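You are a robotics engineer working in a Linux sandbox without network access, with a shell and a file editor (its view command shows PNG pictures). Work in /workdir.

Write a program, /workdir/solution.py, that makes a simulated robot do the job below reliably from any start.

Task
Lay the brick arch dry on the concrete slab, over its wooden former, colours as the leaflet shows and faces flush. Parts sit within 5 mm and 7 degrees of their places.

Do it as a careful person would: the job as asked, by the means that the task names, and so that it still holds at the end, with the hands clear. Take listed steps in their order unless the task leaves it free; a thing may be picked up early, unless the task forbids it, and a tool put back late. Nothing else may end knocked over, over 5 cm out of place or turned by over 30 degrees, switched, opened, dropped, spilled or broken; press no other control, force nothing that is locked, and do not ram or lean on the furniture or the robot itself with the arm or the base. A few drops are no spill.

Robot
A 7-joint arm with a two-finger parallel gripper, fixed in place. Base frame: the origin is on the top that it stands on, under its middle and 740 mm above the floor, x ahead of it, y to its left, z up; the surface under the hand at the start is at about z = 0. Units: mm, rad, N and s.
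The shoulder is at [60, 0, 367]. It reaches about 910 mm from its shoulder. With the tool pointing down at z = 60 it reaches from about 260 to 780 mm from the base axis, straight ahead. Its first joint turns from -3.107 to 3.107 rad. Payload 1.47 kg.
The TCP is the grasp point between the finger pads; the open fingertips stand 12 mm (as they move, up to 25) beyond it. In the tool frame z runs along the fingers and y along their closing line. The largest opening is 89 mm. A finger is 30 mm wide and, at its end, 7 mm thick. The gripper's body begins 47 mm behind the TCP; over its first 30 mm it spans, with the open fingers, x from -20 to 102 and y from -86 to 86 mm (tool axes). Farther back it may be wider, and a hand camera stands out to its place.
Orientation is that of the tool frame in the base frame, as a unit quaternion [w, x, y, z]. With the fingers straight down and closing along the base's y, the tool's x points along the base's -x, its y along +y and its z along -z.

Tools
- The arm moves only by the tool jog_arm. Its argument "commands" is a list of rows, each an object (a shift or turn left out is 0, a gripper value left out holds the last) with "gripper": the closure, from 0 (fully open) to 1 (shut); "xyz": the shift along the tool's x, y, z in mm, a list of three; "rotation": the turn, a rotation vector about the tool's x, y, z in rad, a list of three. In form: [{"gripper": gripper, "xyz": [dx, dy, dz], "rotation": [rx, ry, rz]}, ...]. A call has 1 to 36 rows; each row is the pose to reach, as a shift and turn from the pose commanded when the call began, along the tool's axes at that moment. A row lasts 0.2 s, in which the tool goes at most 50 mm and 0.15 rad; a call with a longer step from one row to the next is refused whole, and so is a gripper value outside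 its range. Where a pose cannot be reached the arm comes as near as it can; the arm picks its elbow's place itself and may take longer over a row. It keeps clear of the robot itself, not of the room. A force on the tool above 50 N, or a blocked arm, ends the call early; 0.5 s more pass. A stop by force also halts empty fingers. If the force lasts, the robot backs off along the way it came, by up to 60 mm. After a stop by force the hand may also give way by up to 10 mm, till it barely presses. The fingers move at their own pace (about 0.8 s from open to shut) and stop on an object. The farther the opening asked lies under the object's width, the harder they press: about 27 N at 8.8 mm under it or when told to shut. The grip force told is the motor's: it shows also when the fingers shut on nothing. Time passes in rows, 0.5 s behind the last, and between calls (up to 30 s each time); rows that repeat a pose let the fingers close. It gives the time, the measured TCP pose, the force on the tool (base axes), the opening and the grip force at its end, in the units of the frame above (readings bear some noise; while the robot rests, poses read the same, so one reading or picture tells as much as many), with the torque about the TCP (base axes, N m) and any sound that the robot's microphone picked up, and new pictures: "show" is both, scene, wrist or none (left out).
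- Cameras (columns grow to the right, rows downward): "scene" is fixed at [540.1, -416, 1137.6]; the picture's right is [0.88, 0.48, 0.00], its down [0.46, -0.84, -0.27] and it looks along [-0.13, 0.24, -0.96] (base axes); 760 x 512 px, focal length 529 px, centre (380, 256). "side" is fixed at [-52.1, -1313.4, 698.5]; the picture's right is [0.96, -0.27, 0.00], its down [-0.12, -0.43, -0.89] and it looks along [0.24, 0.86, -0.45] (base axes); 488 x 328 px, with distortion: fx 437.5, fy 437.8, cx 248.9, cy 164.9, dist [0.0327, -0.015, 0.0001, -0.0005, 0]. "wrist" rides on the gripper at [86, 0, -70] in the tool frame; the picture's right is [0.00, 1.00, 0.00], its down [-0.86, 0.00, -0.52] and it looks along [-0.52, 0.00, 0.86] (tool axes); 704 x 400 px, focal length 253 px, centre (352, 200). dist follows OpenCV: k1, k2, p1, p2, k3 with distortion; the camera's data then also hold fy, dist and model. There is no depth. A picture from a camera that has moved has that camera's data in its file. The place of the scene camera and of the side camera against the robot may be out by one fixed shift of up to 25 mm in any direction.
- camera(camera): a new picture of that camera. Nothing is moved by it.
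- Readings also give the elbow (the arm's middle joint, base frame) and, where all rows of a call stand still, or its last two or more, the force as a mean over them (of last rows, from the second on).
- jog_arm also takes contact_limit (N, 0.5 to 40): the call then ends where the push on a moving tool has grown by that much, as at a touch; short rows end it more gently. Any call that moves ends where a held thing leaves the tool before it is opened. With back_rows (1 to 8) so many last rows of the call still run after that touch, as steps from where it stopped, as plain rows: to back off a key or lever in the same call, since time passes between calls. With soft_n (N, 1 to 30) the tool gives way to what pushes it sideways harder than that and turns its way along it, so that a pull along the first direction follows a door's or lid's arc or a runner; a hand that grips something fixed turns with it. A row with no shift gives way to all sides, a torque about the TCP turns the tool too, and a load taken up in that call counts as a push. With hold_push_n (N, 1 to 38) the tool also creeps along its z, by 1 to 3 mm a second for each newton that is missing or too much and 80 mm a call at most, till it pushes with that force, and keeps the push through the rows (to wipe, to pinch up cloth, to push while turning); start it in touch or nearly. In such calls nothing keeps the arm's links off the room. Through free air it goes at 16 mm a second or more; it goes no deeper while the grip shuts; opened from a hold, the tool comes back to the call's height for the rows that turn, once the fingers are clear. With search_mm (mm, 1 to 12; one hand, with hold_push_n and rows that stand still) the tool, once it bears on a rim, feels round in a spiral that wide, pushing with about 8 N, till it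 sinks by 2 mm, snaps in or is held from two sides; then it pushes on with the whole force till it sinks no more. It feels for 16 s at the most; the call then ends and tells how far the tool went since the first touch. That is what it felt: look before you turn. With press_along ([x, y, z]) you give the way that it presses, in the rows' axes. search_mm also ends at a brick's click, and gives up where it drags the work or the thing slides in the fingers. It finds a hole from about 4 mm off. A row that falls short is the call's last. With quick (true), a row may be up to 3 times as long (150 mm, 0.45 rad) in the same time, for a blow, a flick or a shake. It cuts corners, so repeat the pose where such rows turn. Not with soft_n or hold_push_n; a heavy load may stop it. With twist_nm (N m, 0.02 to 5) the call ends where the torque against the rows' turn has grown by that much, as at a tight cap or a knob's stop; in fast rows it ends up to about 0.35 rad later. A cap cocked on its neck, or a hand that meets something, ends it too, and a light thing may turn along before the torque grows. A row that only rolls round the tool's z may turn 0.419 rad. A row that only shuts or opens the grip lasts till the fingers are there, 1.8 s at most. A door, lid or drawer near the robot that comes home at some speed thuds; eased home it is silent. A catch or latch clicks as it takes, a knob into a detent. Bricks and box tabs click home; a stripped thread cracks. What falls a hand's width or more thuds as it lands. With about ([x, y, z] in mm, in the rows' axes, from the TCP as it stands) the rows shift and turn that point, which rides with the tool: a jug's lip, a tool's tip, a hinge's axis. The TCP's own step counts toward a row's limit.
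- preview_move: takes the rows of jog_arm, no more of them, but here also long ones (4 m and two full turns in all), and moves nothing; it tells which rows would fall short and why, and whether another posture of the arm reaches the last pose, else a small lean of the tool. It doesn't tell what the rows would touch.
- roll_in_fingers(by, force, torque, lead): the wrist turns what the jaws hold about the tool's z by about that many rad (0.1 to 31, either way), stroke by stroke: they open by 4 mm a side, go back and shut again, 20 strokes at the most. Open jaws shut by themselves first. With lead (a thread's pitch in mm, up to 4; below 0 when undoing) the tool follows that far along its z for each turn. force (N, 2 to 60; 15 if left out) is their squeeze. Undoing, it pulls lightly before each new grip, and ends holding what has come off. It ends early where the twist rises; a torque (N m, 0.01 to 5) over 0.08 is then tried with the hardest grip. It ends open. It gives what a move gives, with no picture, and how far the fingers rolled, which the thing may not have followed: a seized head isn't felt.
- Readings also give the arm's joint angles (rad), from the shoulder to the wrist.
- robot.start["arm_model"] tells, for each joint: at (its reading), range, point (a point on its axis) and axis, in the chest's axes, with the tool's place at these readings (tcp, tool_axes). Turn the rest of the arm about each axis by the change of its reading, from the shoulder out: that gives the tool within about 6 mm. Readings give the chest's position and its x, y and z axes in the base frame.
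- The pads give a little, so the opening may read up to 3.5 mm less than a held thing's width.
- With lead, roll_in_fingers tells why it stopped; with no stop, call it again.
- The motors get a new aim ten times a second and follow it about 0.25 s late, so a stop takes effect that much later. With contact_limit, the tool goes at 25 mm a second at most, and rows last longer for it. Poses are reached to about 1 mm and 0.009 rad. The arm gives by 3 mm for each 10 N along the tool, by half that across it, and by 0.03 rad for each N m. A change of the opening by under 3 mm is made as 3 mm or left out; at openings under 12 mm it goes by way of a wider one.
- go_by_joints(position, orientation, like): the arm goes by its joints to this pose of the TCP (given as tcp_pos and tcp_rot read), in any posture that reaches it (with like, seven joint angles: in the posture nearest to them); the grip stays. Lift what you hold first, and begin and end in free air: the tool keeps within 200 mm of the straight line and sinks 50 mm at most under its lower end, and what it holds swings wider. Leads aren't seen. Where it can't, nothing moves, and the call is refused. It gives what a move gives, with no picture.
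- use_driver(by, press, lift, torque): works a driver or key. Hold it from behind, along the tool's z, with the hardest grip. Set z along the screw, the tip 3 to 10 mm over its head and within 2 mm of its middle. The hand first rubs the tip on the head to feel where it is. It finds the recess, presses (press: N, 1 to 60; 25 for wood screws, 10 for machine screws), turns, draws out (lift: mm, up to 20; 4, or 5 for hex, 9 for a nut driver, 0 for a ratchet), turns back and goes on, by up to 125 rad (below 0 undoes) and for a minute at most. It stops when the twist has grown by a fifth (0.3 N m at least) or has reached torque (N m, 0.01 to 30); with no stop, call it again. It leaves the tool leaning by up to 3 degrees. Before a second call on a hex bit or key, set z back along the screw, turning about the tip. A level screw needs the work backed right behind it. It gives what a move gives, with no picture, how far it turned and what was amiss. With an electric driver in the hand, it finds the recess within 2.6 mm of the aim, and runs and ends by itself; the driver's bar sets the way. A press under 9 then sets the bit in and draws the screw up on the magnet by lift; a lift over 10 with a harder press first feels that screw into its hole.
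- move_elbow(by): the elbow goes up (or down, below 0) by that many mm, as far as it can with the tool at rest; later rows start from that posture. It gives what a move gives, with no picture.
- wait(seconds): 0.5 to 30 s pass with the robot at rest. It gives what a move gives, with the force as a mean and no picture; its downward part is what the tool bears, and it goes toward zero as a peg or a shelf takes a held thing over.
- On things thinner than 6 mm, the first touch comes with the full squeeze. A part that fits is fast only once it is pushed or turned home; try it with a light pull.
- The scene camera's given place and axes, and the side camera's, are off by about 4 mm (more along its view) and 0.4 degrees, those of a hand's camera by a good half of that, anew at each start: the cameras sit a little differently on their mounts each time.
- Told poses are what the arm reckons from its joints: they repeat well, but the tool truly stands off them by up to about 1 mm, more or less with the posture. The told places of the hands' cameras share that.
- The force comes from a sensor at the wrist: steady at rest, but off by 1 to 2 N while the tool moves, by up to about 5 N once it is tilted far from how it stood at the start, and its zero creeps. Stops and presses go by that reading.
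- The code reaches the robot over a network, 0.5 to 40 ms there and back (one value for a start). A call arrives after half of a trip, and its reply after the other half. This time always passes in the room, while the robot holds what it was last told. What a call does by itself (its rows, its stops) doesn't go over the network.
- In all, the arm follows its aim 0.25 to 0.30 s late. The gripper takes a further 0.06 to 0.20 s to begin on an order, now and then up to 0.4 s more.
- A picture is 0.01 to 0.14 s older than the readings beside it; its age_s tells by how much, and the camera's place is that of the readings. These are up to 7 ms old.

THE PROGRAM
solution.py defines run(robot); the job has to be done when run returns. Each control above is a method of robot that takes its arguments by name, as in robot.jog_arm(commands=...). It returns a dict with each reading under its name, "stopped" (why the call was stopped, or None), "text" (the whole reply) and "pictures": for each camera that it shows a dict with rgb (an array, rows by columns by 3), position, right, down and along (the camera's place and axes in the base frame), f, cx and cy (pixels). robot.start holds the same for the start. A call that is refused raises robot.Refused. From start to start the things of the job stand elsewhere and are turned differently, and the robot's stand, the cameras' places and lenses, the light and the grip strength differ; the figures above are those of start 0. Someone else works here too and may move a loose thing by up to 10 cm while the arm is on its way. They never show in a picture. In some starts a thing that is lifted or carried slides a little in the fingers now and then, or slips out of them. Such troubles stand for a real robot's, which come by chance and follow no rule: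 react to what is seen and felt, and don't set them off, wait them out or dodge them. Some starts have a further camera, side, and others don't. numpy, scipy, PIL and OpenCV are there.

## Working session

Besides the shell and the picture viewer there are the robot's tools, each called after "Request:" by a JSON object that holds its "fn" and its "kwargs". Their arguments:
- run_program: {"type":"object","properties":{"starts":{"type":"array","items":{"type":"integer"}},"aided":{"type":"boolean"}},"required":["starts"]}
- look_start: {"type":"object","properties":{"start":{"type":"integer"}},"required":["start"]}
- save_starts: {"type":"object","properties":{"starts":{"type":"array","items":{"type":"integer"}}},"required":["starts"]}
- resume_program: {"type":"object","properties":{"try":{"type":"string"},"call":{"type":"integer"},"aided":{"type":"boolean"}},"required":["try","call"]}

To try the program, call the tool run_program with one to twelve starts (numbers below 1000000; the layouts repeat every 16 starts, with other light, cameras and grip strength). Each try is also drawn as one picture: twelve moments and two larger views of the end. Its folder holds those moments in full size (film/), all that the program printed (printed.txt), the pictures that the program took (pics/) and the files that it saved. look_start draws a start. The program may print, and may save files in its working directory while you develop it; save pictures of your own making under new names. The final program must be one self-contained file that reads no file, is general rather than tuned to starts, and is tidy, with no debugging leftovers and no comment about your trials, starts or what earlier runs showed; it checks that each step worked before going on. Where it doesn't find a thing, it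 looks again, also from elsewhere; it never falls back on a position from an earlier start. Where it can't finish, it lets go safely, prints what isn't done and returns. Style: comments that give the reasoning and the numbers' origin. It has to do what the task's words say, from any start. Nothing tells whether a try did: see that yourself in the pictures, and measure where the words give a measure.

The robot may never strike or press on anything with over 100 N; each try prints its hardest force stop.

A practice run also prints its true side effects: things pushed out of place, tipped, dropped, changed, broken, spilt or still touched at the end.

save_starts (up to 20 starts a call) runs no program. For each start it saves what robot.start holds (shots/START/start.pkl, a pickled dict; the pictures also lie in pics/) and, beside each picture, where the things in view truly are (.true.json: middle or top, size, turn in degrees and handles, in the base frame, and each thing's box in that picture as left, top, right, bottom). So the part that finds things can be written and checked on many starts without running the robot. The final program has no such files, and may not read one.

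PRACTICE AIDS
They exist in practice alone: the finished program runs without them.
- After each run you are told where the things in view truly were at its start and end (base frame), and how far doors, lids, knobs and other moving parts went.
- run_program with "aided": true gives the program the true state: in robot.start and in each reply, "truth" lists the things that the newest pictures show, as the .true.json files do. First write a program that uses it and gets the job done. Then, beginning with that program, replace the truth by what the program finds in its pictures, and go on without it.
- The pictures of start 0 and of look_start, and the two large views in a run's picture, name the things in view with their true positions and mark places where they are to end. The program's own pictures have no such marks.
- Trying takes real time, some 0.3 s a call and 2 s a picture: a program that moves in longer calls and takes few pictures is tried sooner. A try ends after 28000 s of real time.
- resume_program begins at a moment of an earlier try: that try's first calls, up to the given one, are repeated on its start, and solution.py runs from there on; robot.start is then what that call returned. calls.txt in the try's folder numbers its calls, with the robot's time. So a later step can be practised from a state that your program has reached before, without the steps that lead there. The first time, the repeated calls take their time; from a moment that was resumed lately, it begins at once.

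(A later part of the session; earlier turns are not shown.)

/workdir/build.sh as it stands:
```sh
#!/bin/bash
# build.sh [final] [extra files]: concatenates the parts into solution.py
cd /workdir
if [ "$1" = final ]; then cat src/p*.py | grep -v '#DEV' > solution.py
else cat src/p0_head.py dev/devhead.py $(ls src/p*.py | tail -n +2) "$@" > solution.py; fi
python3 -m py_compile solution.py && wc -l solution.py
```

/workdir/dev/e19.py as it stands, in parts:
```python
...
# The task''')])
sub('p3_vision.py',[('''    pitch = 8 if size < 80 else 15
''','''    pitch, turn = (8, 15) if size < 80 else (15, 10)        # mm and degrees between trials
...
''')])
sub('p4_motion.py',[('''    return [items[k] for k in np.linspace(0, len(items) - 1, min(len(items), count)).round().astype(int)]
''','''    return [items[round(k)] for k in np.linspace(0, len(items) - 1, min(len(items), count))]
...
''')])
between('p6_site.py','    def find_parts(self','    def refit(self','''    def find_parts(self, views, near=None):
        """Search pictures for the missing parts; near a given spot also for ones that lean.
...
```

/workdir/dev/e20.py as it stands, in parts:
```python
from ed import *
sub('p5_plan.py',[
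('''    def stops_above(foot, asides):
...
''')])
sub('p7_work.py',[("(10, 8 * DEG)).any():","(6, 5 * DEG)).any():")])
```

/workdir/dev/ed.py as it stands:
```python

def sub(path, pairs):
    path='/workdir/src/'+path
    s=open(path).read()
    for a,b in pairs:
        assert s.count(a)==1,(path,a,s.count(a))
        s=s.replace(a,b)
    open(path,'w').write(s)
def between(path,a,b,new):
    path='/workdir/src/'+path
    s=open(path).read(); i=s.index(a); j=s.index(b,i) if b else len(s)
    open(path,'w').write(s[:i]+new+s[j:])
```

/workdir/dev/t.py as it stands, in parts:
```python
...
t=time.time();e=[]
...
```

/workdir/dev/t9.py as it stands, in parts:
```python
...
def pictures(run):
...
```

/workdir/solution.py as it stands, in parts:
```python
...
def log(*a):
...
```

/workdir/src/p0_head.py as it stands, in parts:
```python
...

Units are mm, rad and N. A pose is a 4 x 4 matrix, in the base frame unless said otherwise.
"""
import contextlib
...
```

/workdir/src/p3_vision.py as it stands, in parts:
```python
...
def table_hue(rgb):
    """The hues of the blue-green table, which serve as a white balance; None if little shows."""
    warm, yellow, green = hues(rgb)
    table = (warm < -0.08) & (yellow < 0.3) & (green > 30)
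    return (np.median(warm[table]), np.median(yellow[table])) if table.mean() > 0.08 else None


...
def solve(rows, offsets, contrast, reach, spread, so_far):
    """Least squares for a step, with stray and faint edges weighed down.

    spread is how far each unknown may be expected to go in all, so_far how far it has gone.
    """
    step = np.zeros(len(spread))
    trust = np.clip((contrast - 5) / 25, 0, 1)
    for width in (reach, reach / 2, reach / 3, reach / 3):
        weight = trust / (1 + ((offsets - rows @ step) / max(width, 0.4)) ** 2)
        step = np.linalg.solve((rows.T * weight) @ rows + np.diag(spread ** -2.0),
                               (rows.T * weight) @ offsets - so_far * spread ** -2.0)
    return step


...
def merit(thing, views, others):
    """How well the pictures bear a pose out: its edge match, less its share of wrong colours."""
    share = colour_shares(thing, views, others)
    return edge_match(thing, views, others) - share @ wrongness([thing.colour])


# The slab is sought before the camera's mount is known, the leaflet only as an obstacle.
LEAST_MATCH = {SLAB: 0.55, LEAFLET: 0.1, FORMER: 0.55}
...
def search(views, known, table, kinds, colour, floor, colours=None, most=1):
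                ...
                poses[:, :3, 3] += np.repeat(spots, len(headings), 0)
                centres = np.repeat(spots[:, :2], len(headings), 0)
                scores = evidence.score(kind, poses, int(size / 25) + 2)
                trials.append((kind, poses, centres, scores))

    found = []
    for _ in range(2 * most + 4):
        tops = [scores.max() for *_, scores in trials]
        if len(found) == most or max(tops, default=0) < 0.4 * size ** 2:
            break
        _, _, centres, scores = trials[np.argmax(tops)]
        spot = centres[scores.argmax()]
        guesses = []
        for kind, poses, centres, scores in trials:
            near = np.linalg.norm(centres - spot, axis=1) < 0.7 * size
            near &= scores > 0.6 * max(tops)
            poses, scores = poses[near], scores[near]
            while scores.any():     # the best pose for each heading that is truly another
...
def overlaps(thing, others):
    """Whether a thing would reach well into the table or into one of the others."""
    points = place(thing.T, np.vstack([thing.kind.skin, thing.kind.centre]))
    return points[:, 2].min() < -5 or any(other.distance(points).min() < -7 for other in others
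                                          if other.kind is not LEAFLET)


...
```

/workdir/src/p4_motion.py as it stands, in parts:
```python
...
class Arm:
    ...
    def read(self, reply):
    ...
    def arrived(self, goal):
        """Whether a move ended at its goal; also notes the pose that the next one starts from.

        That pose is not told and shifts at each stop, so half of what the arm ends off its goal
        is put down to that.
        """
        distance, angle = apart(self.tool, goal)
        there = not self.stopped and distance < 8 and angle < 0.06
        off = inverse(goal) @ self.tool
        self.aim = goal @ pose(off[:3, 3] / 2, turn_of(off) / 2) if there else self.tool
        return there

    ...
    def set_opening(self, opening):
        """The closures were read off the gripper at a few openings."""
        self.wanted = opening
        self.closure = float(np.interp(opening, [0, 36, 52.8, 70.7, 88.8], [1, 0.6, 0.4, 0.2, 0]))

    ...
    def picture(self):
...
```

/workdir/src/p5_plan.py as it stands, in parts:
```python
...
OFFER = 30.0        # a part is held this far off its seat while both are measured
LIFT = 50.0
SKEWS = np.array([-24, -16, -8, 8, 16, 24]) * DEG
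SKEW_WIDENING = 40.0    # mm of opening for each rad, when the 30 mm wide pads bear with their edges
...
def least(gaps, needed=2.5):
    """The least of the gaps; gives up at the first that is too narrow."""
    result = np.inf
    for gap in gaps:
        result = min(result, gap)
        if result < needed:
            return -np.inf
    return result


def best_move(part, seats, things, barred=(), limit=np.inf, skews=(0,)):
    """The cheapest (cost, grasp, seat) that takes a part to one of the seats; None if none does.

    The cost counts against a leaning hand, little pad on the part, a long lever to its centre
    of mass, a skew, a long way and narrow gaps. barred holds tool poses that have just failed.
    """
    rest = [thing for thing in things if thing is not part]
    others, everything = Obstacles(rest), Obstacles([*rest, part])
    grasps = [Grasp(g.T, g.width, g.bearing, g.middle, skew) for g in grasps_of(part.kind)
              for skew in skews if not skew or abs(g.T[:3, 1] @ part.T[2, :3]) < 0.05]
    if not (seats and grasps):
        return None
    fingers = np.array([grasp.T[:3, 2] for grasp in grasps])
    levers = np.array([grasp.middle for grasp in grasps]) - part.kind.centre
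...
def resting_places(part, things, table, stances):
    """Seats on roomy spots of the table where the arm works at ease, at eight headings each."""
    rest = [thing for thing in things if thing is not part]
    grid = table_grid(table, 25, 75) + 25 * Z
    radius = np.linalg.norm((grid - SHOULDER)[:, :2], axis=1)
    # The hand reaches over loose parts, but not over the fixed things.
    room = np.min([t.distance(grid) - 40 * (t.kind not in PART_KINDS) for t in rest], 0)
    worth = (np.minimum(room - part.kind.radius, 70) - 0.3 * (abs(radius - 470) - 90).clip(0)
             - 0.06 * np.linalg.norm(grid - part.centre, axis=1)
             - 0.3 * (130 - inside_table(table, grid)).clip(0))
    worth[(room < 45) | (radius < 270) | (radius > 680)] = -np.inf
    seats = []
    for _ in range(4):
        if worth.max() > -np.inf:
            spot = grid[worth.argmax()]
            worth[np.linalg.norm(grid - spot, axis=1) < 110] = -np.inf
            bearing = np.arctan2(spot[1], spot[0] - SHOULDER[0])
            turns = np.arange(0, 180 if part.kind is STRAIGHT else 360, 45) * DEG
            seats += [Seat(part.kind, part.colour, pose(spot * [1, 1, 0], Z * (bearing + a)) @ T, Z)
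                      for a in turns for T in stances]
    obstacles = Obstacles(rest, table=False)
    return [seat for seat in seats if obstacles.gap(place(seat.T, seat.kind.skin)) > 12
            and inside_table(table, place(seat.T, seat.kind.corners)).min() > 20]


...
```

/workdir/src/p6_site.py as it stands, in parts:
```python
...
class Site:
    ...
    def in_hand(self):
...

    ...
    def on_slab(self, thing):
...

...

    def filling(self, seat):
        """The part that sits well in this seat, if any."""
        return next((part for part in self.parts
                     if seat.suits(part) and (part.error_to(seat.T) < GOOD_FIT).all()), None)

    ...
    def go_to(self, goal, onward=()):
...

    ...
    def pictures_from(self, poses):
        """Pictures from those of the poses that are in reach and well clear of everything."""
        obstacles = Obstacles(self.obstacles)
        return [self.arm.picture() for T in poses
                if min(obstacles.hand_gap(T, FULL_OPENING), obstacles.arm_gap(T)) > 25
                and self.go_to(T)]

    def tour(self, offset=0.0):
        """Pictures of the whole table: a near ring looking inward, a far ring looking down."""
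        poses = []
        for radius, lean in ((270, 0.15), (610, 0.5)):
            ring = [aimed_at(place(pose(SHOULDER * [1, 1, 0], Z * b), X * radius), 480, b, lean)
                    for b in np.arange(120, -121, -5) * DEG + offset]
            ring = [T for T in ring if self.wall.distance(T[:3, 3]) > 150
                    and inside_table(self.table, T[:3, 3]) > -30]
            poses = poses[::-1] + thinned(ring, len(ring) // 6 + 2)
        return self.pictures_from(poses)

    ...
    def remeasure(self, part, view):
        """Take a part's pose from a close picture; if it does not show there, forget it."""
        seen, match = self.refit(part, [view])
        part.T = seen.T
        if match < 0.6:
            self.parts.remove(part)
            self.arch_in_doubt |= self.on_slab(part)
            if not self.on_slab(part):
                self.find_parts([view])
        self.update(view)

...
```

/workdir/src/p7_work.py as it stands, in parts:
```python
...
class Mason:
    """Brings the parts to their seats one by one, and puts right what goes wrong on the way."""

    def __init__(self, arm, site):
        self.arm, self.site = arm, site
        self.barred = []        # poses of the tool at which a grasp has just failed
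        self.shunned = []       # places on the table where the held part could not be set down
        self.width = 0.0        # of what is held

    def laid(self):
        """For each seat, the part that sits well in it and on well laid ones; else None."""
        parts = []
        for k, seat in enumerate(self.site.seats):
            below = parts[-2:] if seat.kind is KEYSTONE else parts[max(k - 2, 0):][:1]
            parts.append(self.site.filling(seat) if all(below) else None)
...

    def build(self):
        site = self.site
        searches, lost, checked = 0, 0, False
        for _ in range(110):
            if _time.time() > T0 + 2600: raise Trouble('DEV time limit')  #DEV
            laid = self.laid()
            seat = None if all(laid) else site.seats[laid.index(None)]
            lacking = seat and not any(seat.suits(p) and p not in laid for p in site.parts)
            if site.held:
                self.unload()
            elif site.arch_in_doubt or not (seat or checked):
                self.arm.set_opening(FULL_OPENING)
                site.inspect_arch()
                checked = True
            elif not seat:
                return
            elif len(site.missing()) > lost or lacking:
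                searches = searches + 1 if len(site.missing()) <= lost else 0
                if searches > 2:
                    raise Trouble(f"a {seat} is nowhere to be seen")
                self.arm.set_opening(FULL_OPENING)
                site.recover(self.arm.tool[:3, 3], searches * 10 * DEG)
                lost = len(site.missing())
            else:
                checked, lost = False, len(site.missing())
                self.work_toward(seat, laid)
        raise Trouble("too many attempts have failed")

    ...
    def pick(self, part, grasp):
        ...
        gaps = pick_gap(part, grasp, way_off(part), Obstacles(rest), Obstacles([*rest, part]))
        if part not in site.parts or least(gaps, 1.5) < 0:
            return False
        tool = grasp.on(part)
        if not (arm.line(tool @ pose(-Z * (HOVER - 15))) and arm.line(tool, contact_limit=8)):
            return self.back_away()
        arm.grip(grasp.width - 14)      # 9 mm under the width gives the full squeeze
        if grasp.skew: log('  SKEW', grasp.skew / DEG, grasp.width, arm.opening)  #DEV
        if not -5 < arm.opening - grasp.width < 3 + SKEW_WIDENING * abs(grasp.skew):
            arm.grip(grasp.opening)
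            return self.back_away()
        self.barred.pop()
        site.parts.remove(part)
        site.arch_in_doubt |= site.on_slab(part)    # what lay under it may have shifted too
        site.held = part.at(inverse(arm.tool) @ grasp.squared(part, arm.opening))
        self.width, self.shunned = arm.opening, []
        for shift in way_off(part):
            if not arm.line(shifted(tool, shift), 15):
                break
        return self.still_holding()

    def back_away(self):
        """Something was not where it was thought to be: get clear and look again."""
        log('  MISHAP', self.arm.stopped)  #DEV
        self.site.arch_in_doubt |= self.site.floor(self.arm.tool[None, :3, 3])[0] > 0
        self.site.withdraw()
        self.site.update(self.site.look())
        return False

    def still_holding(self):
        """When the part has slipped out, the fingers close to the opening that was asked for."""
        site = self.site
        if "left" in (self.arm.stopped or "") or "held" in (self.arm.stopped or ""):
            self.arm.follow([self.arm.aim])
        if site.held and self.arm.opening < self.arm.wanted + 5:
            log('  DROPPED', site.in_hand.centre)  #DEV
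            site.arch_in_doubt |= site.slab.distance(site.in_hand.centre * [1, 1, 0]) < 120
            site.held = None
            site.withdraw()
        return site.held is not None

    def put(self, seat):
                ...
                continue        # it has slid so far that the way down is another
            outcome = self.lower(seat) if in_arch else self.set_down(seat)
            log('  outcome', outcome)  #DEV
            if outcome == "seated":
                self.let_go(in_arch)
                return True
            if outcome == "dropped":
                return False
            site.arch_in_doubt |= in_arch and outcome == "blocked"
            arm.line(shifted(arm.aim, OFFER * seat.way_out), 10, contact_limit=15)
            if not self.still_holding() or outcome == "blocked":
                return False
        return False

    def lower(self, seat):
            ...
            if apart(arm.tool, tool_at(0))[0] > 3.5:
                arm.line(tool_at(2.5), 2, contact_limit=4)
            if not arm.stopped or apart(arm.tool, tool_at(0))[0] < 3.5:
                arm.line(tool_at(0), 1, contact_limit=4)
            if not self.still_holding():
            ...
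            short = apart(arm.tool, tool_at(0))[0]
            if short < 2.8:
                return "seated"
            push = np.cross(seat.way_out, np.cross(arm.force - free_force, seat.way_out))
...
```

```bash
cd /workdir; grep -v "^    jog" runs/021_start709/log.txt | grep "MOVE\|LAID\|DROP\|ARCH\|outcome [bs]l" | cut -c1-210 | sed -n 1,70p
```

```text
MOVE 0 wooden former [  66.82 -205.58  102.95] -> [364.61 -67.69 123.25] cost 0.28 w 44.0 lean 10 10 real 2205.78
  LAID [(0, array([-0.04, -0.31,  0.3 ]), 0.2)]
MOVE 1 red straight brick [352.57 103.73  14.93] -> [449.89  17.23  35.31] cost 1.06 w 50.0 lean 20 20 real 2282.59
  LAID [(1, array([ 1.11, -0.68,  0.27]), 0.7)]
MOVE 2 red straight brick [ 370.09 -282.77   14.88] -> [ 279.43 -152.57   35.19] cost 1.09 w 50.0 lean 20 20 real 2319.54
  LAID [(2, array([-0.09, -0.9 ,  0.72]), 0.5)]
MOVE 3 beige straight brick [594.02 -97.82  14.71] -> [449.87  17.22  65.31] cost 0.88 w 50.0 lean 10 10 real 2351.62
  DROPPED [503.54  -1.44 181.81]
  ARCH [[0.4, 0.2], [1.3, 0.7], [1.2, 0.5], [207.3, 24.0], [236.3, 24.0], [59.7, 0.7], [59.3, 0.5], [172.1, 30.1], [172.1, 7.7], [329.7, 33.4], [333.3, 40.5], [251.3, 49.7], [251.5, 40.7], [373.6, 89.0], [414.3
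MOVE 3 beige straight brick [ 509.19 -174.88   14.81] -> [449.87  17.22  65.31] cost 0.88 w 50.0 lean 10 10 real 2389.6
  LAID [(3, array([ 1.75, -0.22,  0.06]), 1.2)]
MOVE 4 beige straight brick [ 603.25 -137.66   14.78] -> [ 279.41 -152.58   65.19] cost 1.0 w 50.0 lean 10 10 real 2431.4
  LAID [(4, array([-0.99, -0.36, -0.29]), 1.7)]
MOVE 5 red straight brick [704.01  -7.25  14.79] -> [449.86  17.22  95.31] cost 0.82 w 50.0 lean 0 0 real 2465.76
  LAID [(5, array([ 3.74, -0.79,  1.07]), 0.4)]
  ARCH [[0.4, 0.2], [1.3, 0.7], [1.2, 0.5], [1.8, 1.2], [1.1, 1.7], [4.0, 0.4], [59.3, 0.5], [172.1, 30.1], [172.1, 7.7], [329.7, 33.4], [333.3, 40.5], [251.3, 49.7], [251.5, 40.7], [373.6, 89.0], [414.3, 68.8]
MOVE 5 red straight brick [453.06  19.29  96.38] -> [ 566.84 -103.22   15.  ] cost 0.75 w 50.0 lean 0 0 real 2510.34
  LAID []
  ARCH [[0.4, 0.2], [1.3, 0.7], [1.2, 0.5], [1.8, 1.2], [1.1, 1.7], [59.7, 0.7], [59.3, 0.5], [172.1, 30.1], [172.1, 7.7], [329.7, 33.4], [333.3, 40.5], [251.3, 49.7], [251.5, 40.7], [373.6, 89.0], [414.3, 68.8
MOVE 5 red straight brick [ 569.04 -102.6    14.66] -> [449.86  17.22  95.31] cost 0.77 w 50.0 lean 0 0 real 2549.21
  LAID [(5, array([ 4.38, -0.58,  0.67]), 0.6)]
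  ARCH [[0.4, 0.2], [1.3, 0.7], [1.2, 0.5], [1.8, 1.2], [1.1, 1.7], [4.5, 0.6], [59.3, 0.5], [172.1, 30.1], [172.1, 7.7], [329.7, 33.4], [333.3, 40.5], [251.3, 49.7], [251.5, 40.7], [373.6, 89.0], [414.3, 68.8]
MOVE 5 red straight brick [453.37  19.9   95.98] -> [ 566.84 -103.22   15.  ] cost 0.77 w 50.0 lean 1 0 real 2587.67
  LAID []
  ARCH [[0.4, 0.2], [1.3, 0.7], [1.2, 0.5], [1.8, 1.2], [1.1, 1.7], [59.7, 0.7], [59.3, 0.5], [172.1, 30.1], [172.1, 7.7], [329.7, 33.4], [333.3, 40.5], [251.3, 49.7], [251.5, 40.7], [373.6, 89.0], [414.3, 68.8
MOVE 5 red straight brick [ 566.42 -103.82   14.77] -> [449.86  17.22  95.31] cost 0.77 w 50.0 lean 0 0 real 2629.65
  LAID [(5, array([1.59, 0.09, 1.52]), 0.9)]
MOVE 6 red straight brick [ 278.25 -384.2    14.83] -> [ 279.4  -152.58   95.19] cost 0.81 w 50.0 lean 0 0 real 2661.33
  outcome slid
  LAID [(6, array([-1.17, -0.56, -0.18]), 1.7)]
MOVE 7 beige wedge brick [ 192.96 -251.05   20.79] -> [449.1   16.47 131.34] cost 0.42 w 50.0 lean 0 0 real 2711.68
  DROPPED [ 191.9  -252.11   70.32]
  ARCH [[0.4, 0.2], [1.3, 0.7], [1.2, 0.5], [1.8, 1.2], [1.1, 1.7], [2.2, 0.9], [1.3, 1.7], [172.1, 30.1], [176.6, 6.1], [329.7, 33.4], [333.3, 40.5], [251.3, 49.7], [255.4, 40.4], [373.6, 89.0], [414.3, 68.8],
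MOVE 7 beige wedge brick [ 194.17 -259.54   20.8 ] -> [449.1   16.47 131.34] cost 0.43 w 50.0 lean 0 0 real 2740.15
  LAID [(7, array([ 0.61, -0.74, -0.05]), 0.5)]
MOVE 8 beige wedge brick [ 196.45 -465.41   35.82] -> [ 280.12 -151.85  131.21] cost 1.35 w 50.0 lean 40 40 real 2771.99
  DROPPED [ 193.09 -286.96  137.35]
  ARCH [[0.4, 0.2], [1.3, 0.7], [1.2, 0.5], [1.8, 1.2], [1.1, 1.7], [2.5, 0.9], [1.3, 1.7], [1.0, 0.5], [262.3, 94.5], [329.7, 33.4], [333.3, 40.5], [83.2, 39.7], [210.3, 119.7], [373.6, 89.0], [414.3, 68.8], [
MOVE 8 beige wedge brick [525.84 123.75  20.74] -> [ 280.12 -151.85  131.21] cost 2.2 w 50.0 lean 30 30 real 2807.21
  LAID [(8, array([-2.38, -1.45,  0.04]), 2.2)]
MOVE 9 red wedge brick [610.7 244.3  20.7] -> [438.89   6.31 170.85] cost 0.41 w 50.0 lean 10 10 real 2841.52
  LAID [(9, array([-0.07, -0.78, -0.24]), 0.7)]
MOVE 10 red wedge brick [  76.95 -349.27   20.84] -> [ 290.29 -141.71  170.74] cost 0.41 w 50.0 lean 10 10 real 2870.82
  LAID [(10, array([-0.9 , -1.09, -1.21]), 0.5)]
MOVE 11 beige wedge brick [803.92 170.65  36.07] -> [591.84 221.78  36.09] cost 1.83 w 52.86 lean 20 20 real 2904.46
  LAID []
MOVE 11 beige wedge brick [593.19 221.48  35.36] -> [419.72 -12.78 203.05] cost 0.54 w 50.0 lean 20 20 real 2940.81
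  outcome slid
  LAID [(11, array([-0.56, -1.2 , -1.72]), 0.8)]
MOVE 12 beige wedge brick [ 251.82 -390.01   24.93] -> [ 166.84 -403.22   20.93] cost 2.6 w 66.0 lean 50 41 real 2977.13
  LAID []
MOVE 12 beige wedge brick [ 168.41 -404.29   20.26] -> [ 309.43 -122.64  202.97] cost 0.68 w 50.0 lean 10 30 real 3005.61
  DROPPED [ 167.89 -404.24   70.34]
MOVE 12 beige wedge brick [ 168.11 -408.01   20.8 ] -> [ 309.43 -122.64  202.97] cost 0.66 w 50.0 lean 20 20 real 3028.51
  LAID [(12, array([-2.24,  0.1 ,  0.01]), 1.0)]
MOVE 13 red wedge brick [682.82 105.43  35.94] -> [393.91 -38.49 224.06] cost 0.37 w 50.0 lean 10 10 real 3055.02
  LAID [(13, array([-0.45, -0.95,  0.61]), 0.5)]
MOVE 14 red wedge brick [764.68 318.57  35.94] -> [641.84 321.78  36.09] cost 1.66 w 52.86 lean 20 20 real 3088.21
  LAID []
MOVE 14 red wedge brick [643.36 322.82  35.77] -> [335.22 -96.94 224.02] cost 0.44 w 50.0 lean 10 10 real 3110.96
  LAID [(14, array([1.06, 0.06, 0.03]), 0.5)]
MOVE 15 grey keystone [567.37  17.11  46.46] -> [364.56 -67.72 241.9 ] cost 0.2 w 50.0 lean 0 0 real 3140.53
  LAID [(15, array([ 1.69, -0.39, -0.19]), 1.4)]
  ARCH [[0.4, 0.2], [1.3, 0.7], [1.2, 0.5], [1.8, 1.2], [1.1, 1.7], [2.5, 0.9], [1.3, 1.7], [1.0, 0.5], [2.8, 2.2], [0.8, 0.7], [1.9, 0.5], [1.7, 1.1], [2.2, 1.0], [1.2, 0.5], [1.9, 0.5], [2.7, 1.1]]
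```

```bash
cd /workdir; awk '/MOVE 5 red straight brick \[704/,/ARCH/' runs/021_start709/log.txt | cut -c1-210 | head -34; echo; grep -h "LAID \[(" runs/021_*/log.txt runs/019_*/log.txt | python3 -c "
import sys,re,numpy as np
d={}
for l in sys.stdin:
    v=[float(x) for x in re.findall(r'-?\d+\.?\d*(?:e-?\d+)?',l)]
    d.setdefault(int(v[0]),[]).append(v[1:5])
for k in sorted(d):
    a=np.array(d[k]); print(k,len(a),a.mean(0).round(1),a.std(0).round(1),abs(a).max(0))
"
```

```text
MOVE 5 red straight brick [704.01  -7.25  14.79] -> [449.86  17.22  95.31] cost 0.82 w 50.0 lean 0 0 real 2465.76
    jog 313.6 1 [ 266.8 -165.6  161.2] err [ 0.22 -0.08 -0.35] 5.0 F [-0.2 -0.2 -0.3] w 68.5 elb 3 
    jog 315.0 4 [ 313.4 -202.9  160.8] err [-0.12  0.17 -0.58] 2.5 F [-0.4  0.  -0.4] w 68.5 elb 2 
    jog swing 316.7 [ 536.9 -169.4  174.3] err [0.25 0.27 0.59] 6.24 jerr 0.01 w 68.5 
    jog swing 318.2 [704.6  -6.9 135.3] err [ 0.47  0.35 -0.13] 3.63 jerr 0.01 w 68.5 
    jog 319.2 2 [703.8  -7.5 109.8] err [-0.21 -0.25 -0.6 ] 2.93 F [-0.3  0.  -0.4] w 68.5 elb 1 
  refit red straight brick [704.31  -6.74  14.65] moved [ 0.3   0.51 -0.14] 0.09 match 0.96 True
    jog 320.2 2 [704.3  -6.8  95.8] err [ 0.   -0.07  0.54] 4.13 F [-0.2 -0.2  0. ] w 68.5 elb 1 
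    jog 323.5 5 [704.1  -6.3  30. ] err [-0.21  0.44 -0.26] 4.13 F [-0.2 -0.6  0.3] w 68.5 elb 1 
    jog 324.6 1 [704.   -6.3  30.2] err [-0.2   0.22  0.07] 6.53 F [ 0.2 -0.5 -0.1] w 50.0 elb 1 
    jog 326.6 7 [704.4  -7.1  80.5] err [ 0.09 -0.36  0.24] 4.7 F [-0.2 -0.5 -2. ] w 50.0 elb 1 
    jog 327.8 3 [704.2  -7.  124.9] err [-0.15 -0.08 -0.1 ] 2.35 F [-0.4 -0.4 -2.3] w 50.0 elb 0 
    jog swing 329.2 [596.8  13.4 150.3] err [-0.11  0.28  0.3 ] 1.63 jerr 0.01 w 50.0 
    jog swing 330.5 [454.8  23.5 189.8] err [-0.76  0.19  0.17] 4.34 jerr 0.08 w 50.0 
  held [-2.23 -0.22  1.26] [-0.13 -1.16 -0.16] match 0.93
    jog 333.3 4 [457.1  24.4 141.5] err [ 0.18 -0.05  0.61] 8.52 F [-0.4 -0.5 -2.5] w 50.0 elb 3 
  slid? [0.75 1.02] match 0.96 0.91
  drift [ 0.61  0.11 -0.18] [0.25 0.02 0.89] 0.94
    jog 335.1 3 [452.6  20.4 117.3] err [ 0.25  0.24 -0.42] 2.8 F [ 0.  -0.1 -2.1] w 50.0 elb 1 
  slid? [0.82 1.08] match 0.96 0.93
  drift [ 0.67  0.33 -0.14] [0.03 0.08 0.96] 0.94
    jog 336.7 4 [451.4  19.5 113.7] err [-0.11 -0.18 -0.7 ] 2.79 F [-0.3 -0.6 -2. ] w 50.0 elb 1 
    jog 338.2 5 [451.9  18.5 113. ] err [ 0.9  -0.67  1.  ] 4.19 F [ 0.2 -0.4 -0.1] w 50.0 elb 0 
  at [ 0.9  -0.63  0.84] 0.22 F [ 0.2 -0.3  2. ]
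  outcome seated
    jog 339.4 1 [450.9  18.6 111.8] err [-0.55 -0.24 -0.7 ] 2.1 F [ 0.   0.1 -0.3] w 64.5 elb 1 
    jog 341.5 8 [449.8  17.3 192.1] err [-0.19  0.22 -0.03] 1.67 F [-0.1 -0.1 -0.4] w 64.5 elb 0 
  refit red straight brick [452.15  18.99  96.15] moved [ 1.21  1.59 -0.  ] 0.43 match 0.96 False
  drift [-0.86  0.33 -0.23] [ 0.08 -0.03  0.79] 0.9
  LAID [(5, array([ 3.74, -0.79,  1.07]), 0.4)]
    jog 342.8 1 [449.8  17.4 192.1] err [-0.1   0.21 -0.01] 0.84 F [-0.1 -0.1 -0.5] w 88.4 elb 0 
    jog swing 344.1 [434.2 -28.9 333.6] err [-0.11 -0.36 -0.13] 4.38 jerr 0.05 w 88.4 
    jog swing 345.8 [ 536.1 -100.4  333.9] err [ 0.74 -0.34 -0.35] 5.07 jerr 0.02 w 88.4 
    jog swing 347.0 [ 486.8 -190.3  334.4] err [-0.43  0.49  0.14] 4.18 jerr 0.02 w 88.4 

0 23 [ 0.1 -0.   0.7  0.3] [0.7 0.4 0.6 0.2] [1.94 1.01 2.98 0.9 ]
1 23 [ 0.8 -0.2  0.1  0.6] [0.6 0.5 0.4 0.3] [2.9  1.32 1.49 1.3 ]
2 23 [-0.6 -0.2  0.2  0.6] [0.4 0.6 0.4 0.3] [1.43 1.75 1.34 1.2 ]
3 23 [ 0.3 -0.2 -0.2  0.9] [0.9 0.6 0.2 0.3] [2.48 1.38 0.55 1.6 ]
4 23 [-0.2 -0.  -0.2  0.9] [0.6 0.5 0.2 0.3] [1.34 1.12 0.55 1.7 ]
5 25 [ 0.9 -0.2  0.2  0.9] [1.1 0.5 0.8 0.5] [4.38 1.22 1.67 2.7 ]
6 23 [-0.3  0.   0.   0.8] [0.5 0.4 0.5 0.5] [1.19 0.9  1.04 1.7 ]
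7 23 [ 0.4 -0.1 -0.3  0.6] [0.8 0.4 0.5 0.2] [2.71 0.74 1.22 1.  ]
8 23 [-0.5 -0.1  0.1  1. ] [0.9 0.7 0.7 0.9] [2.64 1.45 1.59 4.6 ]
9 23 [ 0.4 -0.1 -0.9  0.7] [0.6 0.6 0.6 0.4] [2.34 0.92 1.94 1.8 ]
10 23 [-0.2 -0.4 -0.8  0.8] [0.6 0.7 0.7 0.5] [1.48 2.53 2.39 2.3 ]
11 23 [ 0.6 -0.1 -0.7  1.2] [0.6 0.6 0.6 0.7] [1.56 1.32 1.72 2.7 ]
12 23 [-0.8 -0.3 -0.6  1. ] [0.8 0.7 0.6 0.6] [2.59 1.86 1.58 2.3 ]
13 24 [ 0.6 -0.2 -0.3  0.7] [0.6 0.6 0.8 0.4] [1.6 1.2 2.5 1.7]
14 23 [-0.3 -0.2 -0.2  0.7] [0.9 0.7 0.9 0.4] [2.26 2.78 3.1  1.8 ]
15 23 [ 0.  -0.2 -0.3  1.2] [1.5 0.5 0.4 0.3] [2.24 1.28 0.95 1.6 ]
```

```bash
cd /workdir/dev; python3 drops.py '013*' '014*' '015*' '017*' '019*' '021*'; for f in ../runs/0{13,14,15,17,19,21}_*/log.txt; do awk -v f=$(basename $(dirname $f)) '/^MOVE/{m=$3" "$4; l=$0} /DROPPED/{ if (m=="wooden former") print f, substr(l,21,60), $0}' $f; done
```

```text
table Ns62:1 Ns63:1 Ns64:6 Ns64:2 Ns65:2 Nw70:1 Nw70:8 Nw70:4 Nw70:2 Nw71:3 Nk73:2 Nw86:6 Nw86:1 Nw87:4 Ns110:72 Nw117:7 Ns133:3 Nw137:43 Nw137:119 Nw140:8 Ns143:8 Ns160:27 Nk166:102 Ns169:23 Nw200:245 Nw201:32 Nf206:LOST Ns209:2 Nw211:185 Nf216:325 Ns219:51 Nw228:4 Ns236:44 Nw250:45 Nw256:236 Nw265:29 Nw267:59 Nw320:124 Nk333:117
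brick Nw139:34
slab Nf154:2(81) Ns182:169(51) Nw212:124(-8) Nw251:LOST(95) Ns325:4(88)
arch Nf178:0 Nw188:229 Ns209:5
017_start404  [ 222.72 -208.13   56.18] -> [435.5    3.87 124.19] cost 2.   DROPPED [  11.42 -401.25  216.44]
017_start411  [ 222.05 -182.32  103.23] -> [305.47 210.48 123.52] cost 0.   DROPPED [305.17 209.98 178.2 ]
019_start620  [ 116.95 -476.78  105.27] -> [304.72 109.13 125.3 ] cost 0.   DROPPED [ 272.35 -380.66  205.58]
019_start621  [ 388.87 -156.68  103.85] -> [434.08   3.41 125.15] cost 0.   DROPPED [ 388.88 -156.41  153.71]
```

```bash
cd /workdir; awk '/MOVE 0/{p=1} /MOVE 1/{p=0} p' runs/021_start704/log.txt | cut -c1-200 | head -48; grep -n -i "refus" runs/021_start704/calls.txt | head -3
```

```text
MOVE 0 wooden former [  22.   -224.03  103.1 ] -> [364.48 -67.32 123.35] cost 0.26 w 44.0 lean 0 0 real 2197.76
    jog 105.8 1 [ 347.  -186.3  313.3] err [-0.01  0.21 -0.15] 1.92 F [0.3 0.1 0.1] w 62.9 elb 3 
    jog 107.2 4 [ 397.7 -218.8  313.1] err [ 0.38  0.29 -0.27] 0.96 F [0.1 0.1 0. ] w 62.9 elb 1 
    jog swing 110.0 [ 181.7 -286.7  288.6] err [-0.77  0.86 -0.02] 2.54 jerr 0.01 w 62.9 
  REFUSED [-1.14 -0.52 -0.01  2.64 -0.04  1.01 -0.52] [-1.76 -0.81  0.    2.95 -0.    1.   -2.25]
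    jog 118.2 36 [  44.3 -245.5  252.8] err [0.93 0.55 0.28] 3.25 F [0.1 0.1 0.1] w 62.9 elb 12 
    jog 120.6 9 [  16.9 -226.5  241.2] err [0.09 0.51 0.13] 0.79 F [0.  0.2 0.3] w 62.9 elb 30 
  refit wooden former [  21.12 -224.06  102.73] moved [-0.88 -0.03 -0.37] 0.07 match 0.97 True
    jog 121.7 2 [  16.1 -227.3  225.6] err [ 0.13 -0.5  -0.06] 1.99 F [0.  0.2 0.3] w 62.9 elb 30 
    jog 125.9 5 [  15.4 -227.5  160.7] err [-0.57 -0.7   0.04] 1.99 F [-0.3  0.4  0.1] w 62.9 elb 25 
    jog 127.1 1 [  15.4 -227.4  160.6] err [-0.28 -0.25 -0.08] 1.0 F [-0.5  0.5  0.3] w 43.9 elb 25 
    jog 129.1 7 [  15.9 -226.8  210.7] err [-0.07 -0.    0.04] 6.56 F [ 0.   0.2 -3.5] w 43.9 elb 28 
    jog 130.3 3 [  15.9 -228.1  234.6] err [ -0.03  -1.3  -26.08] 4.78 F [ 0.1  0.  -2.7] w 43.9 elb 33 stopped in row 3: the arm was blocked (arm near the robot's body); the commanded pose is now the
  NO ROUTE [368.9  -62.44 211.22]
  held [ 0.3   0.19 -0.04] [ 0.11 -0.02 -0.19] match 0.96
    jog 131.5 2 [  16.3 -226.3  258.8] err [ 0.4  1.8 -0.8] 2.83 F [-0.1  0.2 -3.4] w 43.9 elb 27 
    jog swing 132.9 [ -94.1 -279.7  275.2] err [-0.03 -0.17  0.19] 3.3 jerr 0.07 w 43.9 
    jog swing 134.9 [-236.2 -293.4  265.8] err [ 0.82 -0.2  -0.06] 4.65 jerr 0.1 w 43.9 
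  held [ 0.11 -0.08 -0.12] [ 0.04 -0.02  0.05] match 0.97
    jog 139.7 5 [-237.7 -293.2  190.7] err [-0.67 -0.16 -0.01] 3.83 F [ 0.1  0.1 -3.3] w 43.9 elb 2 
    jog 141.3 3 [-236.5 -292.8  168.5] err [ 0.53  0.24 -0.21] 6.37 F [ 0.   0.1 -3.5] w 43.9 elb 4 
    jog 144.2 27 [-237.2 -292.8  160.6] err [-0.17  0.24 24.89] 3.08 F [ 0.5  0.6 -1.6] w 43.9 elb 5 stopped in row 11: the force on the tool changed by as much as was asked; the commanded pose now li
  set down -0.11 [ 0.5  0.6 -1.6] True
  outcome seated
    jog 145.4 1 [-237.2 -292.8  160.6] err [0. 0. 0.] 0.0 F [0.1 0.1 0.3] w 58.5 elb 5 
    jog 147.6 8 [-237.1 -292.5  241. ] err [-0.17  0.06  0.4 ] 0.0 F [0.1 0.4 0.1] w 58.5 elb 3 
  refit wooden former [-232.02 -297.96  102.8 ] moved [ 0.25 -0.18 -0.09] 0.17 match 0.97 True
  LAID []
MOVE 0 wooden former [-232.02 -297.96  102.8 ] -> [364.48 -67.32 123.35] cost 0.43 w 44.0 lean 0 0 real 2261.55
    jog 150.3 1 [-237.1 -292.4  240.8] err [-0.08  0.13  0.  ] 1.85 F [-0.1  0.3  0.2] w 62.4 elb 3 
    jog swing 154.6 [-232.1 -298.3  230.4] err [-0.   -0.25 -0.85] 4.88 jerr 0.21 w 62.4 
  refit wooden former [-231.43 -298.93  102.95] moved [ 0.58 -0.98  0.15] 0.02 match 0.97 True
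    jog 155.8 2 [-231.8 -299.1  216.8] err [-0.36 -0.12  0.42] 4.76 F [0.  0.2 0.2] w 62.4 elb 1 
    jog 159.2 5 [-230.6 -298.5  151.7] err [0.84 0.45 0.32] 4.76 F [0.1 0.3 0.3] w 62.4 elb 10 
    jog 160.3 1 [-230.8 -298.4  151.7] err [0.22 0.33 0.16] 3.4 F [ 0.1 -0.2  0.5] w 43.9 elb 10 
    jog 162.3 7 [-231.2 -299.1  201. ] err [ 0.24 -0.15 -0.38] 2.15 F [ 0.1  0.1 -3.5] w 43.9 elb 2 
    jog 163.6 3 [-231.5 -299.5  251.5] err [-0.18 -0.47  0.31] 1.07 F [ 0.   0.2 -3.3] w 43.9 elb 5 
    jog swing 165.2 [  38.6 -391.7  250.3] err [ 0.97 -0.14  0.28] 4.08 jerr 0.03 w 43.9 
    jog swing 166.8 [ 283.5 -291.1  249.8] err [ 0.73  0.24 -0.23] 2.63 jerr 0.01 w 43.9 
    jog swing 168.3 [392.8 -72.3 252.1] err [-0.48  0.82 -0.02] 4.66 jerr 0.02 w 43.9 
  held [-0.2   0.73 -0.3 ] [ 0.14 -0.01 -0.02] match 0.88
    jog 171.8 5 [364.3 -67.7 201.5] err [-0.03 -0.29 -0.3 ] 1.66 F [ 0.1  0.4 -3. ] w 43.9 elb 2 
  slid? [0.35 0.06] match 0.87 0.88
  drift [ 0.13 -0.23  0.06] [-0.01  0.04 -0.26] 0.9
    jog 173.8 3 [364.  -67.5 177.6] err [-0.33 -0.09 -0.2 ] 1.66 F [ 0.1  0.  -3.2] w 43.9 elb 1 
  slid? [0.22 0.06] match 0.86 0.87
  drift [0.08 0.97 1.04] [-1.75  0.13 -3.41] 0.8
    jog 175.5 4 [364.8 -67.6 174.5] err [ 0.47 -0.19  0.2 ] 1.66 F [ 0.1  0.  -3.2] w 43.9 elb 2 
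```

```bash
cd /workdir; grep -h -o "stopped in row [0-9]*: [^;]*" runs/0{13,14,15,16,17,18,19,21}_*/log.txt | sed 's/row [0-9]*/row/' | sort | uniq -c; grep -c "robot's body" runs/0{13,14,15,16,17,18,19,21}_*/log.txt | grep -v ":0"; grep -h "swing" runs/0{13,14,15,16,17,18,19,21}_*/log.txt | grep -o "w [0-9.]* [a-z].*" | cut -d' ' -f3- | cut -c1-120 | sort | uniq -c; grep -c REFUSED runs/0{15,17,19,21}_*/log.txt | grep -v ":0" | wc -l
```

```text
      1 stopped in row: the arm was blocked (arm near the robot's body)
    602 stopped in row: the force on the tool changed by as much as was asked
     38 stopped in row: the held thing left the tool
runs/021_start704/log.txt:1
     26 the held thing left the tool; the commanded pose is now the measured one
11
```

```bash
cd /workdir/dev; cat > e21.py <<'EOF'
from ed import *
sub('p0_head.py',[
('''Units are mm, rad and N. A pose is a 4 x 4 matrix, in the base frame unless said otherwise.
''','''The wrist camera tours the table, and the kit's shapes are matched to its pictures. The parts then
go to their seats in the leaflet's order. Each is measured before it is gripped, in the fingers and
after it is let go; what has been moved, has slipped out or sits badly is found and laid again.

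Units are mm, rad and N. A pose is a 4 x 4 matrix, in the base frame unless said otherwise.
''')])
sub('p3_vision.py',[
('''    table = (warm < -0.08) & (yellow < 0.3) & (green > 30)
''','''    table = (warm < -0.08) & (yellow < 0.3) & (green > 30)      # nothing else is greener than red
'''),
('''    trust = np.clip((contrast - 5) / 25, 0, 1)
''','''    trust = np.clip((contrast - 5) / 25, 0, 1)      # 5 levels are grain, 30 are a plain edge
'''),
('''    """How well the pictures bear a pose out: its edge match, less its share of wrong colours."""
''','''    """How well the pictures bear a pose out: its edge match, less its share of wrong colours.

    A right pose in plain sight comes to about 0.9, and one with only its long edges right to
    about 0.5. The thresholds that are used with this measure lie between the two.
    """
'''),
('''        if len(found) == most or max(tops, default=0) < 0.4 * size ** 2:
''','''        # In a single picture a whole thing covers more than the square of its radius.
        if len(found) == most or max(tops, default=0) < 0.4 * size ** 2:
'''),
('''    """Whether a thing would reach well into the table or into one of the others."""
''','''    """Whether a thing would reach into the table or another, by more than a fit may be off."""
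'''),
])
sub('p4_motion.py',[
('''        That pose is not told and shifts at each stop, so half of what the arm ends off its goal
        is put down to that.
''','''        That pose is not told and shifts at each stop, so half of what the arm ends off its goal
        is put down to that. At some 8 times the told accuracy it has truly fallen short.
'''),
('''        """The closures were read off the gripper at a few openings."""
''','''        """Ask for this opening from the next row on; the table is the gripper's own curve."""
'''),
])
sub('p5_plan.py',[
('''LIFT = 50.0
SKEWS''','''LIFT = 50.0         # the slow first stretch of a lift, after which the grip is checked
SKEWS'''),
('''    """The least of the gaps; gives up at the first that is too narrow."""
''','''    """The least of the gaps; gives up at the first that is too narrow.

    2.5 mm cover the errors of the arm and of the camera, which are about 1 mm each.
    """
'''),
('''    The cost counts against a leaning hand, little pad on the part, a long lever to its centre
    of mass, a skew, a long way and narrow gaps. barred holds tool poses that have just failed.
''','''    The cost counts against a leaning hand (1 for a lean of 1 rad), little pad on the part, a long
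    lever to its centre of mass, a skew, a long way and narrow gaps. barred holds tool poses that
    have just failed.
'''),
('''    worth[(room < 45) | (radius < 270) | (radius > 680)] = -np.inf
''','''    worth[(room < 45) | (radius < 270) | (radius > 680)] = -np.inf      # within the told reach
'''),
])
sub('p6_site.py',[
('''        """Pictures from those of the poses that are in reach and well clear of everything."""
''','''        """Pictures from those poses that are in reach and well clear; failing all, from here."""
'''),
('''                and self.go_to(T)]
''','''                and self.go_to(T)] or [self.arm.picture()]
'''),
('''        """Pictures of the whole table: a near ring looking inward, a far ring looking down."""
''','''        """Pictures of the whole table: a near ring looking inward, a far ring looking down.

        From 480 mm the hand passes above the leaflet, and a brick is still some 30 pixels wide.
        """
'''),
])
sub('p7_work.py',[
('''    """Brings the parts to their seats one by one, and puts right what goes wrong on the way."""
''','''    """Brings the parts to their seats one by one, and puts right what goes wrong on the way.

    In motion the force reads 1 to 2 N off, so 4 N is the lightest touch that can be felt for at a
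    crawl, and 6 to 8 N at the 25 mm/s of a guarded move. Opening by 14 mm frees both pads.
    """
'''),
('''    def build(self):
        site = self.site
''','''    def build(self):
        """Do whatever is most pressing, till a last look all round shows the arch whole."""
        site = self.site
'''),
('''        for _ in range(110):
''','''        for _ in range(110):        # some 20 moves lay the arch; the rest is for mishaps
'''),
('''        if not -5 < arm.opening - grasp.width < 3 + SKEW_WIDENING * abs(grasp.skew):
''','''        # The opening may read up to 3.5 mm under the width.
        if not -5 < arm.opening - grasp.width < 3 + SKEW_WIDENING * abs(grasp.skew):
'''),
('''            if short < 2.8:
''','''            if short < 2.8:     # as much as the seat and the pose in the fingers may be off
'''),
])
EOF
python3 e21.py; cd ..; ./build.sh final; awk 'length>100' solution.py; grep -n "DEV\|log(\|dump(\|_time\|DEBUG\|open(" solution.py; cat > dev/unused.py <<'EOF'
import ast,re,collections,builtins,symtable
src=open('/workdir/solution.py').read(); tree=ast.parse(src)
loads=collections.Counter()
for n in ast.walk(tree):
    if isinstance(n,ast.Name) and isinstance(n.ctx,ast.Load): loads[n.id]+=1
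    if isinstance(n,ast.Attribute) and isinstance(n.ctx,ast.Load): loads[n.attr]+=1
for n in ast.walk(tree):
    if isinstance(n,(ast.FunctionDef,ast.ClassDef)) and not loads[n.name] and not n.name.startswith('__'): print('unused def',n.name)
    if isinstance(n,ast.Attribute) and isinstance(n.ctx,ast.Store) and not loads[n.attr]: print('unused attr',n.attr)
    if isinstance(n,ast.Name) and isinstance(n.ctx,ast.Store) and not loads[n.id] and n.id!='_': print('unused name',n.id)
    if isinstance(n,ast.alias) and not loads[n.asname or n.name]: print('unused import',n.name)
    if isinstance(n,ast.FunctionDef):
        used={m.id for m in ast.walk(n) if isinstance(m,ast.Name) and isinstance(m.ctx,ast.Load)}
        for a in n.args.args:
            if a.arg not in used and a.arg!='self': print('unused arg',n.name,a.arg)
        for m in ast.walk(n):
            if isinstance(m,ast.Name) and isinstance(m.ctx,ast.Store) and m.id not in used and m.id!='_': print('unused local',n.name,m.id)
top=symtable.symtable(src,'s','exec'); names={s.get_name() for s in top.get_symbols() if s.is_assigned() or s.is_imported() or s.is_namespace()}
def walk(t):
    for s in t.get_symbols():
        if s.is_global() and s.is_referenced() and s.get_name() not in names and not hasattr(builtins,s.get_name()): print('undefined',t.get_name(),s.get_name())
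    for c in t.get_children(): walk(c)
walk(top)
EOF
python3 dev/unused.py; cat dev/devhead.py
```

```text
2191 solution.py
402:    red, green, blue = np.moveaxis(np.log(smooth + 6), 2, 0)
1391:    def is_open(foot, up):
1407:                elif angles is not None and is_clear(angles) and (not is_end or is_open(foot, up)):
unused def run

DEBUG = False
import time as _time
np.set_printoptions(precision=2, suppress=True, linewidth=200, legacy='1.25')
def log(*a):
    with open('log.txt', 'a') as f:
        print(*[round(x, 2) if isinstance(x, float) else x for x in a], file=f)
T0 = _time.time()
def dump(site, name):
    import pickle
    if site.table is not None:
        pickle.dump((site.table, [([STRAIGHT, WEDGE, KEYSTONE, FORMER, SLAB, LEAFLET].index(k.kind), k.colour, k.T) for k in site.visible[2:]]), open(name, 'wb'))
```

```bash
cd /workdir/dev; cat > e22.py <<'EOF'
from ed import *
sub('p3_vision.py',[
("      # nothing else is greener than red","      # no part has more green than red"),
("a whole thing covers more than the square","a whole thing covers about the square")])
sub('p6_site.py',[
('''    def filling(self, seat):
''','''    def forget(self, part):
        print(f"The {part} is no longer where it was on the",
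              "slab." if self.on_slab(part) else "table.")
        self.parts.remove(part)

    def filling(self, seat):
'''),
('''        if match < 0.6:
            self.parts.remove(part)
''','''        if match < 0.6:
            self.forget(part)
'''),
('''  #DEV
                self.parts.remove(part)
''','''  #DEV
                self.forget(part)
'''),
('''            else:
                self.parts.remove(part)
''','''            else:
                self.forget(part)
'''),
])
sub('p7_work.py',[
('''            log('  DROPPED', site.in_hand.centre)  #DEV
''','''            log('  DROPPED', site.in_hand.centre)  #DEV
            print(f"The {site.held} has slipped out of the fingers.")
'''),
('''        log('  MISHAP', self.arm.stopped)  #DEV
''','''        log('  MISHAP', self.arm.stopped)  #DEV
        print("A grasp has come to nothing.")
'''),
('''        site.arch_in_doubt |= site.on_slab(part)    # what lay under it may have shifted too
''','''        if site.on_slab(part):
            print(f"The {part} is taken off the slab.")
            site.arch_in_doubt = True       # what lay under it may have shifted too
'''),
('''            site.arch_in_doubt |= in_arch and outcome == "blocked"
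''','''            if in_arch and outcome == "blocked":
                print(f"The {site.held} has touched something short of its seat.")
                site.arch_in_doubt = True
'''),
])
EOF
python3 e22.py; cd ..; ./build.sh final; awk 'length>100' solution.py; python3 dev/unused.py; grep -n "print(" solution.py; cp solution.py v/final_022.py; sed -n '/^class Mason/,$p' solution.py | sed -n '1,50p'
```

```text
2202 solution.py
unused def run
1499:        print(f"The {part} is no longer where it was on the",
2021:            print(f"The {part} is taken off the slab.")
2032:        print("A grasp has come to nothing.")
2044:            print(f"The {site.held} has slipped out of the fingers.")
2075:                print(f"The {site.held} has touched something short of its seat.")
2196:        print("The arch is laid.")
2198:        print(f"Stopped: {why}.")
2202:        print("Not laid:", ", ".join(left) or "nothing, but the last check was not made")
class Mason:
    """Brings the parts to their seats one by one, and puts right what goes wrong on the way.

    In motion the force reads 1 to 2 N off, so 4 N is the lightest touch that can be felt for at a
    crawl, and 6 to 8 N at the 25 mm/s of a guarded move. Opening by 14 mm frees both pads.
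    """

    def __init__(self, arm, site):
        self.arm, self.site = arm, site
        self.barred = []        # poses of the tool at which a grasp has just failed
        self.shunned = []       # places on the table where the held part could not be set down
        self.width = 0.0        # of what is held

    def laid(self):
        """For each seat, the part that sits well in it and on well laid ones; else None."""
        parts = []
        for k, seat in enumerate(self.site.seats):
            below = parts[-2:] if seat.kind is KEYSTONE else parts[max(k - 2, 0):][:1]
            parts.append(self.site.filling(seat) if all(below) else None)
        return parts

    def build(self):
        """Do whatever is most pressing, till a last look all round shows the arch whole."""
        site = self.site
        searches, lost, checked = 0, 0, False
        for _ in range(110):        # some 20 moves lay the arch; the rest is for mishaps
            laid = self.laid()
            seat = None if all(laid) else site.seats[laid.index(None)]
            lacking = seat and not any(seat.suits(p) and p not in laid for p in site.parts)
            if site.held:
                self.unload()
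            elif site.arch_in_doubt or not (seat or checked):
                self.arm.set_opening(FULL_OPENING)
                site.inspect_arch()
                checked = True
            elif not seat:
                return
            elif len(site.missing()) > lost or lacking:
                searches = searches + 1 if len(site.missing()) <= lost else 0
                if searches > 2:
                    raise Trouble(f"a {seat} is nowhere to be seen")
                self.arm.set_opening(FULL_OPENING)
                site.recover(self.arm.tool[:3, 3], searches * 10 * DEG)
                lost = len(site.missing())
            else:
                checked, lost = False, len(site.missing())
                self.work_toward(seat, laid)
        raise Trouble("too many attempts have failed")

    def work_toward(self, seat, laid):
```

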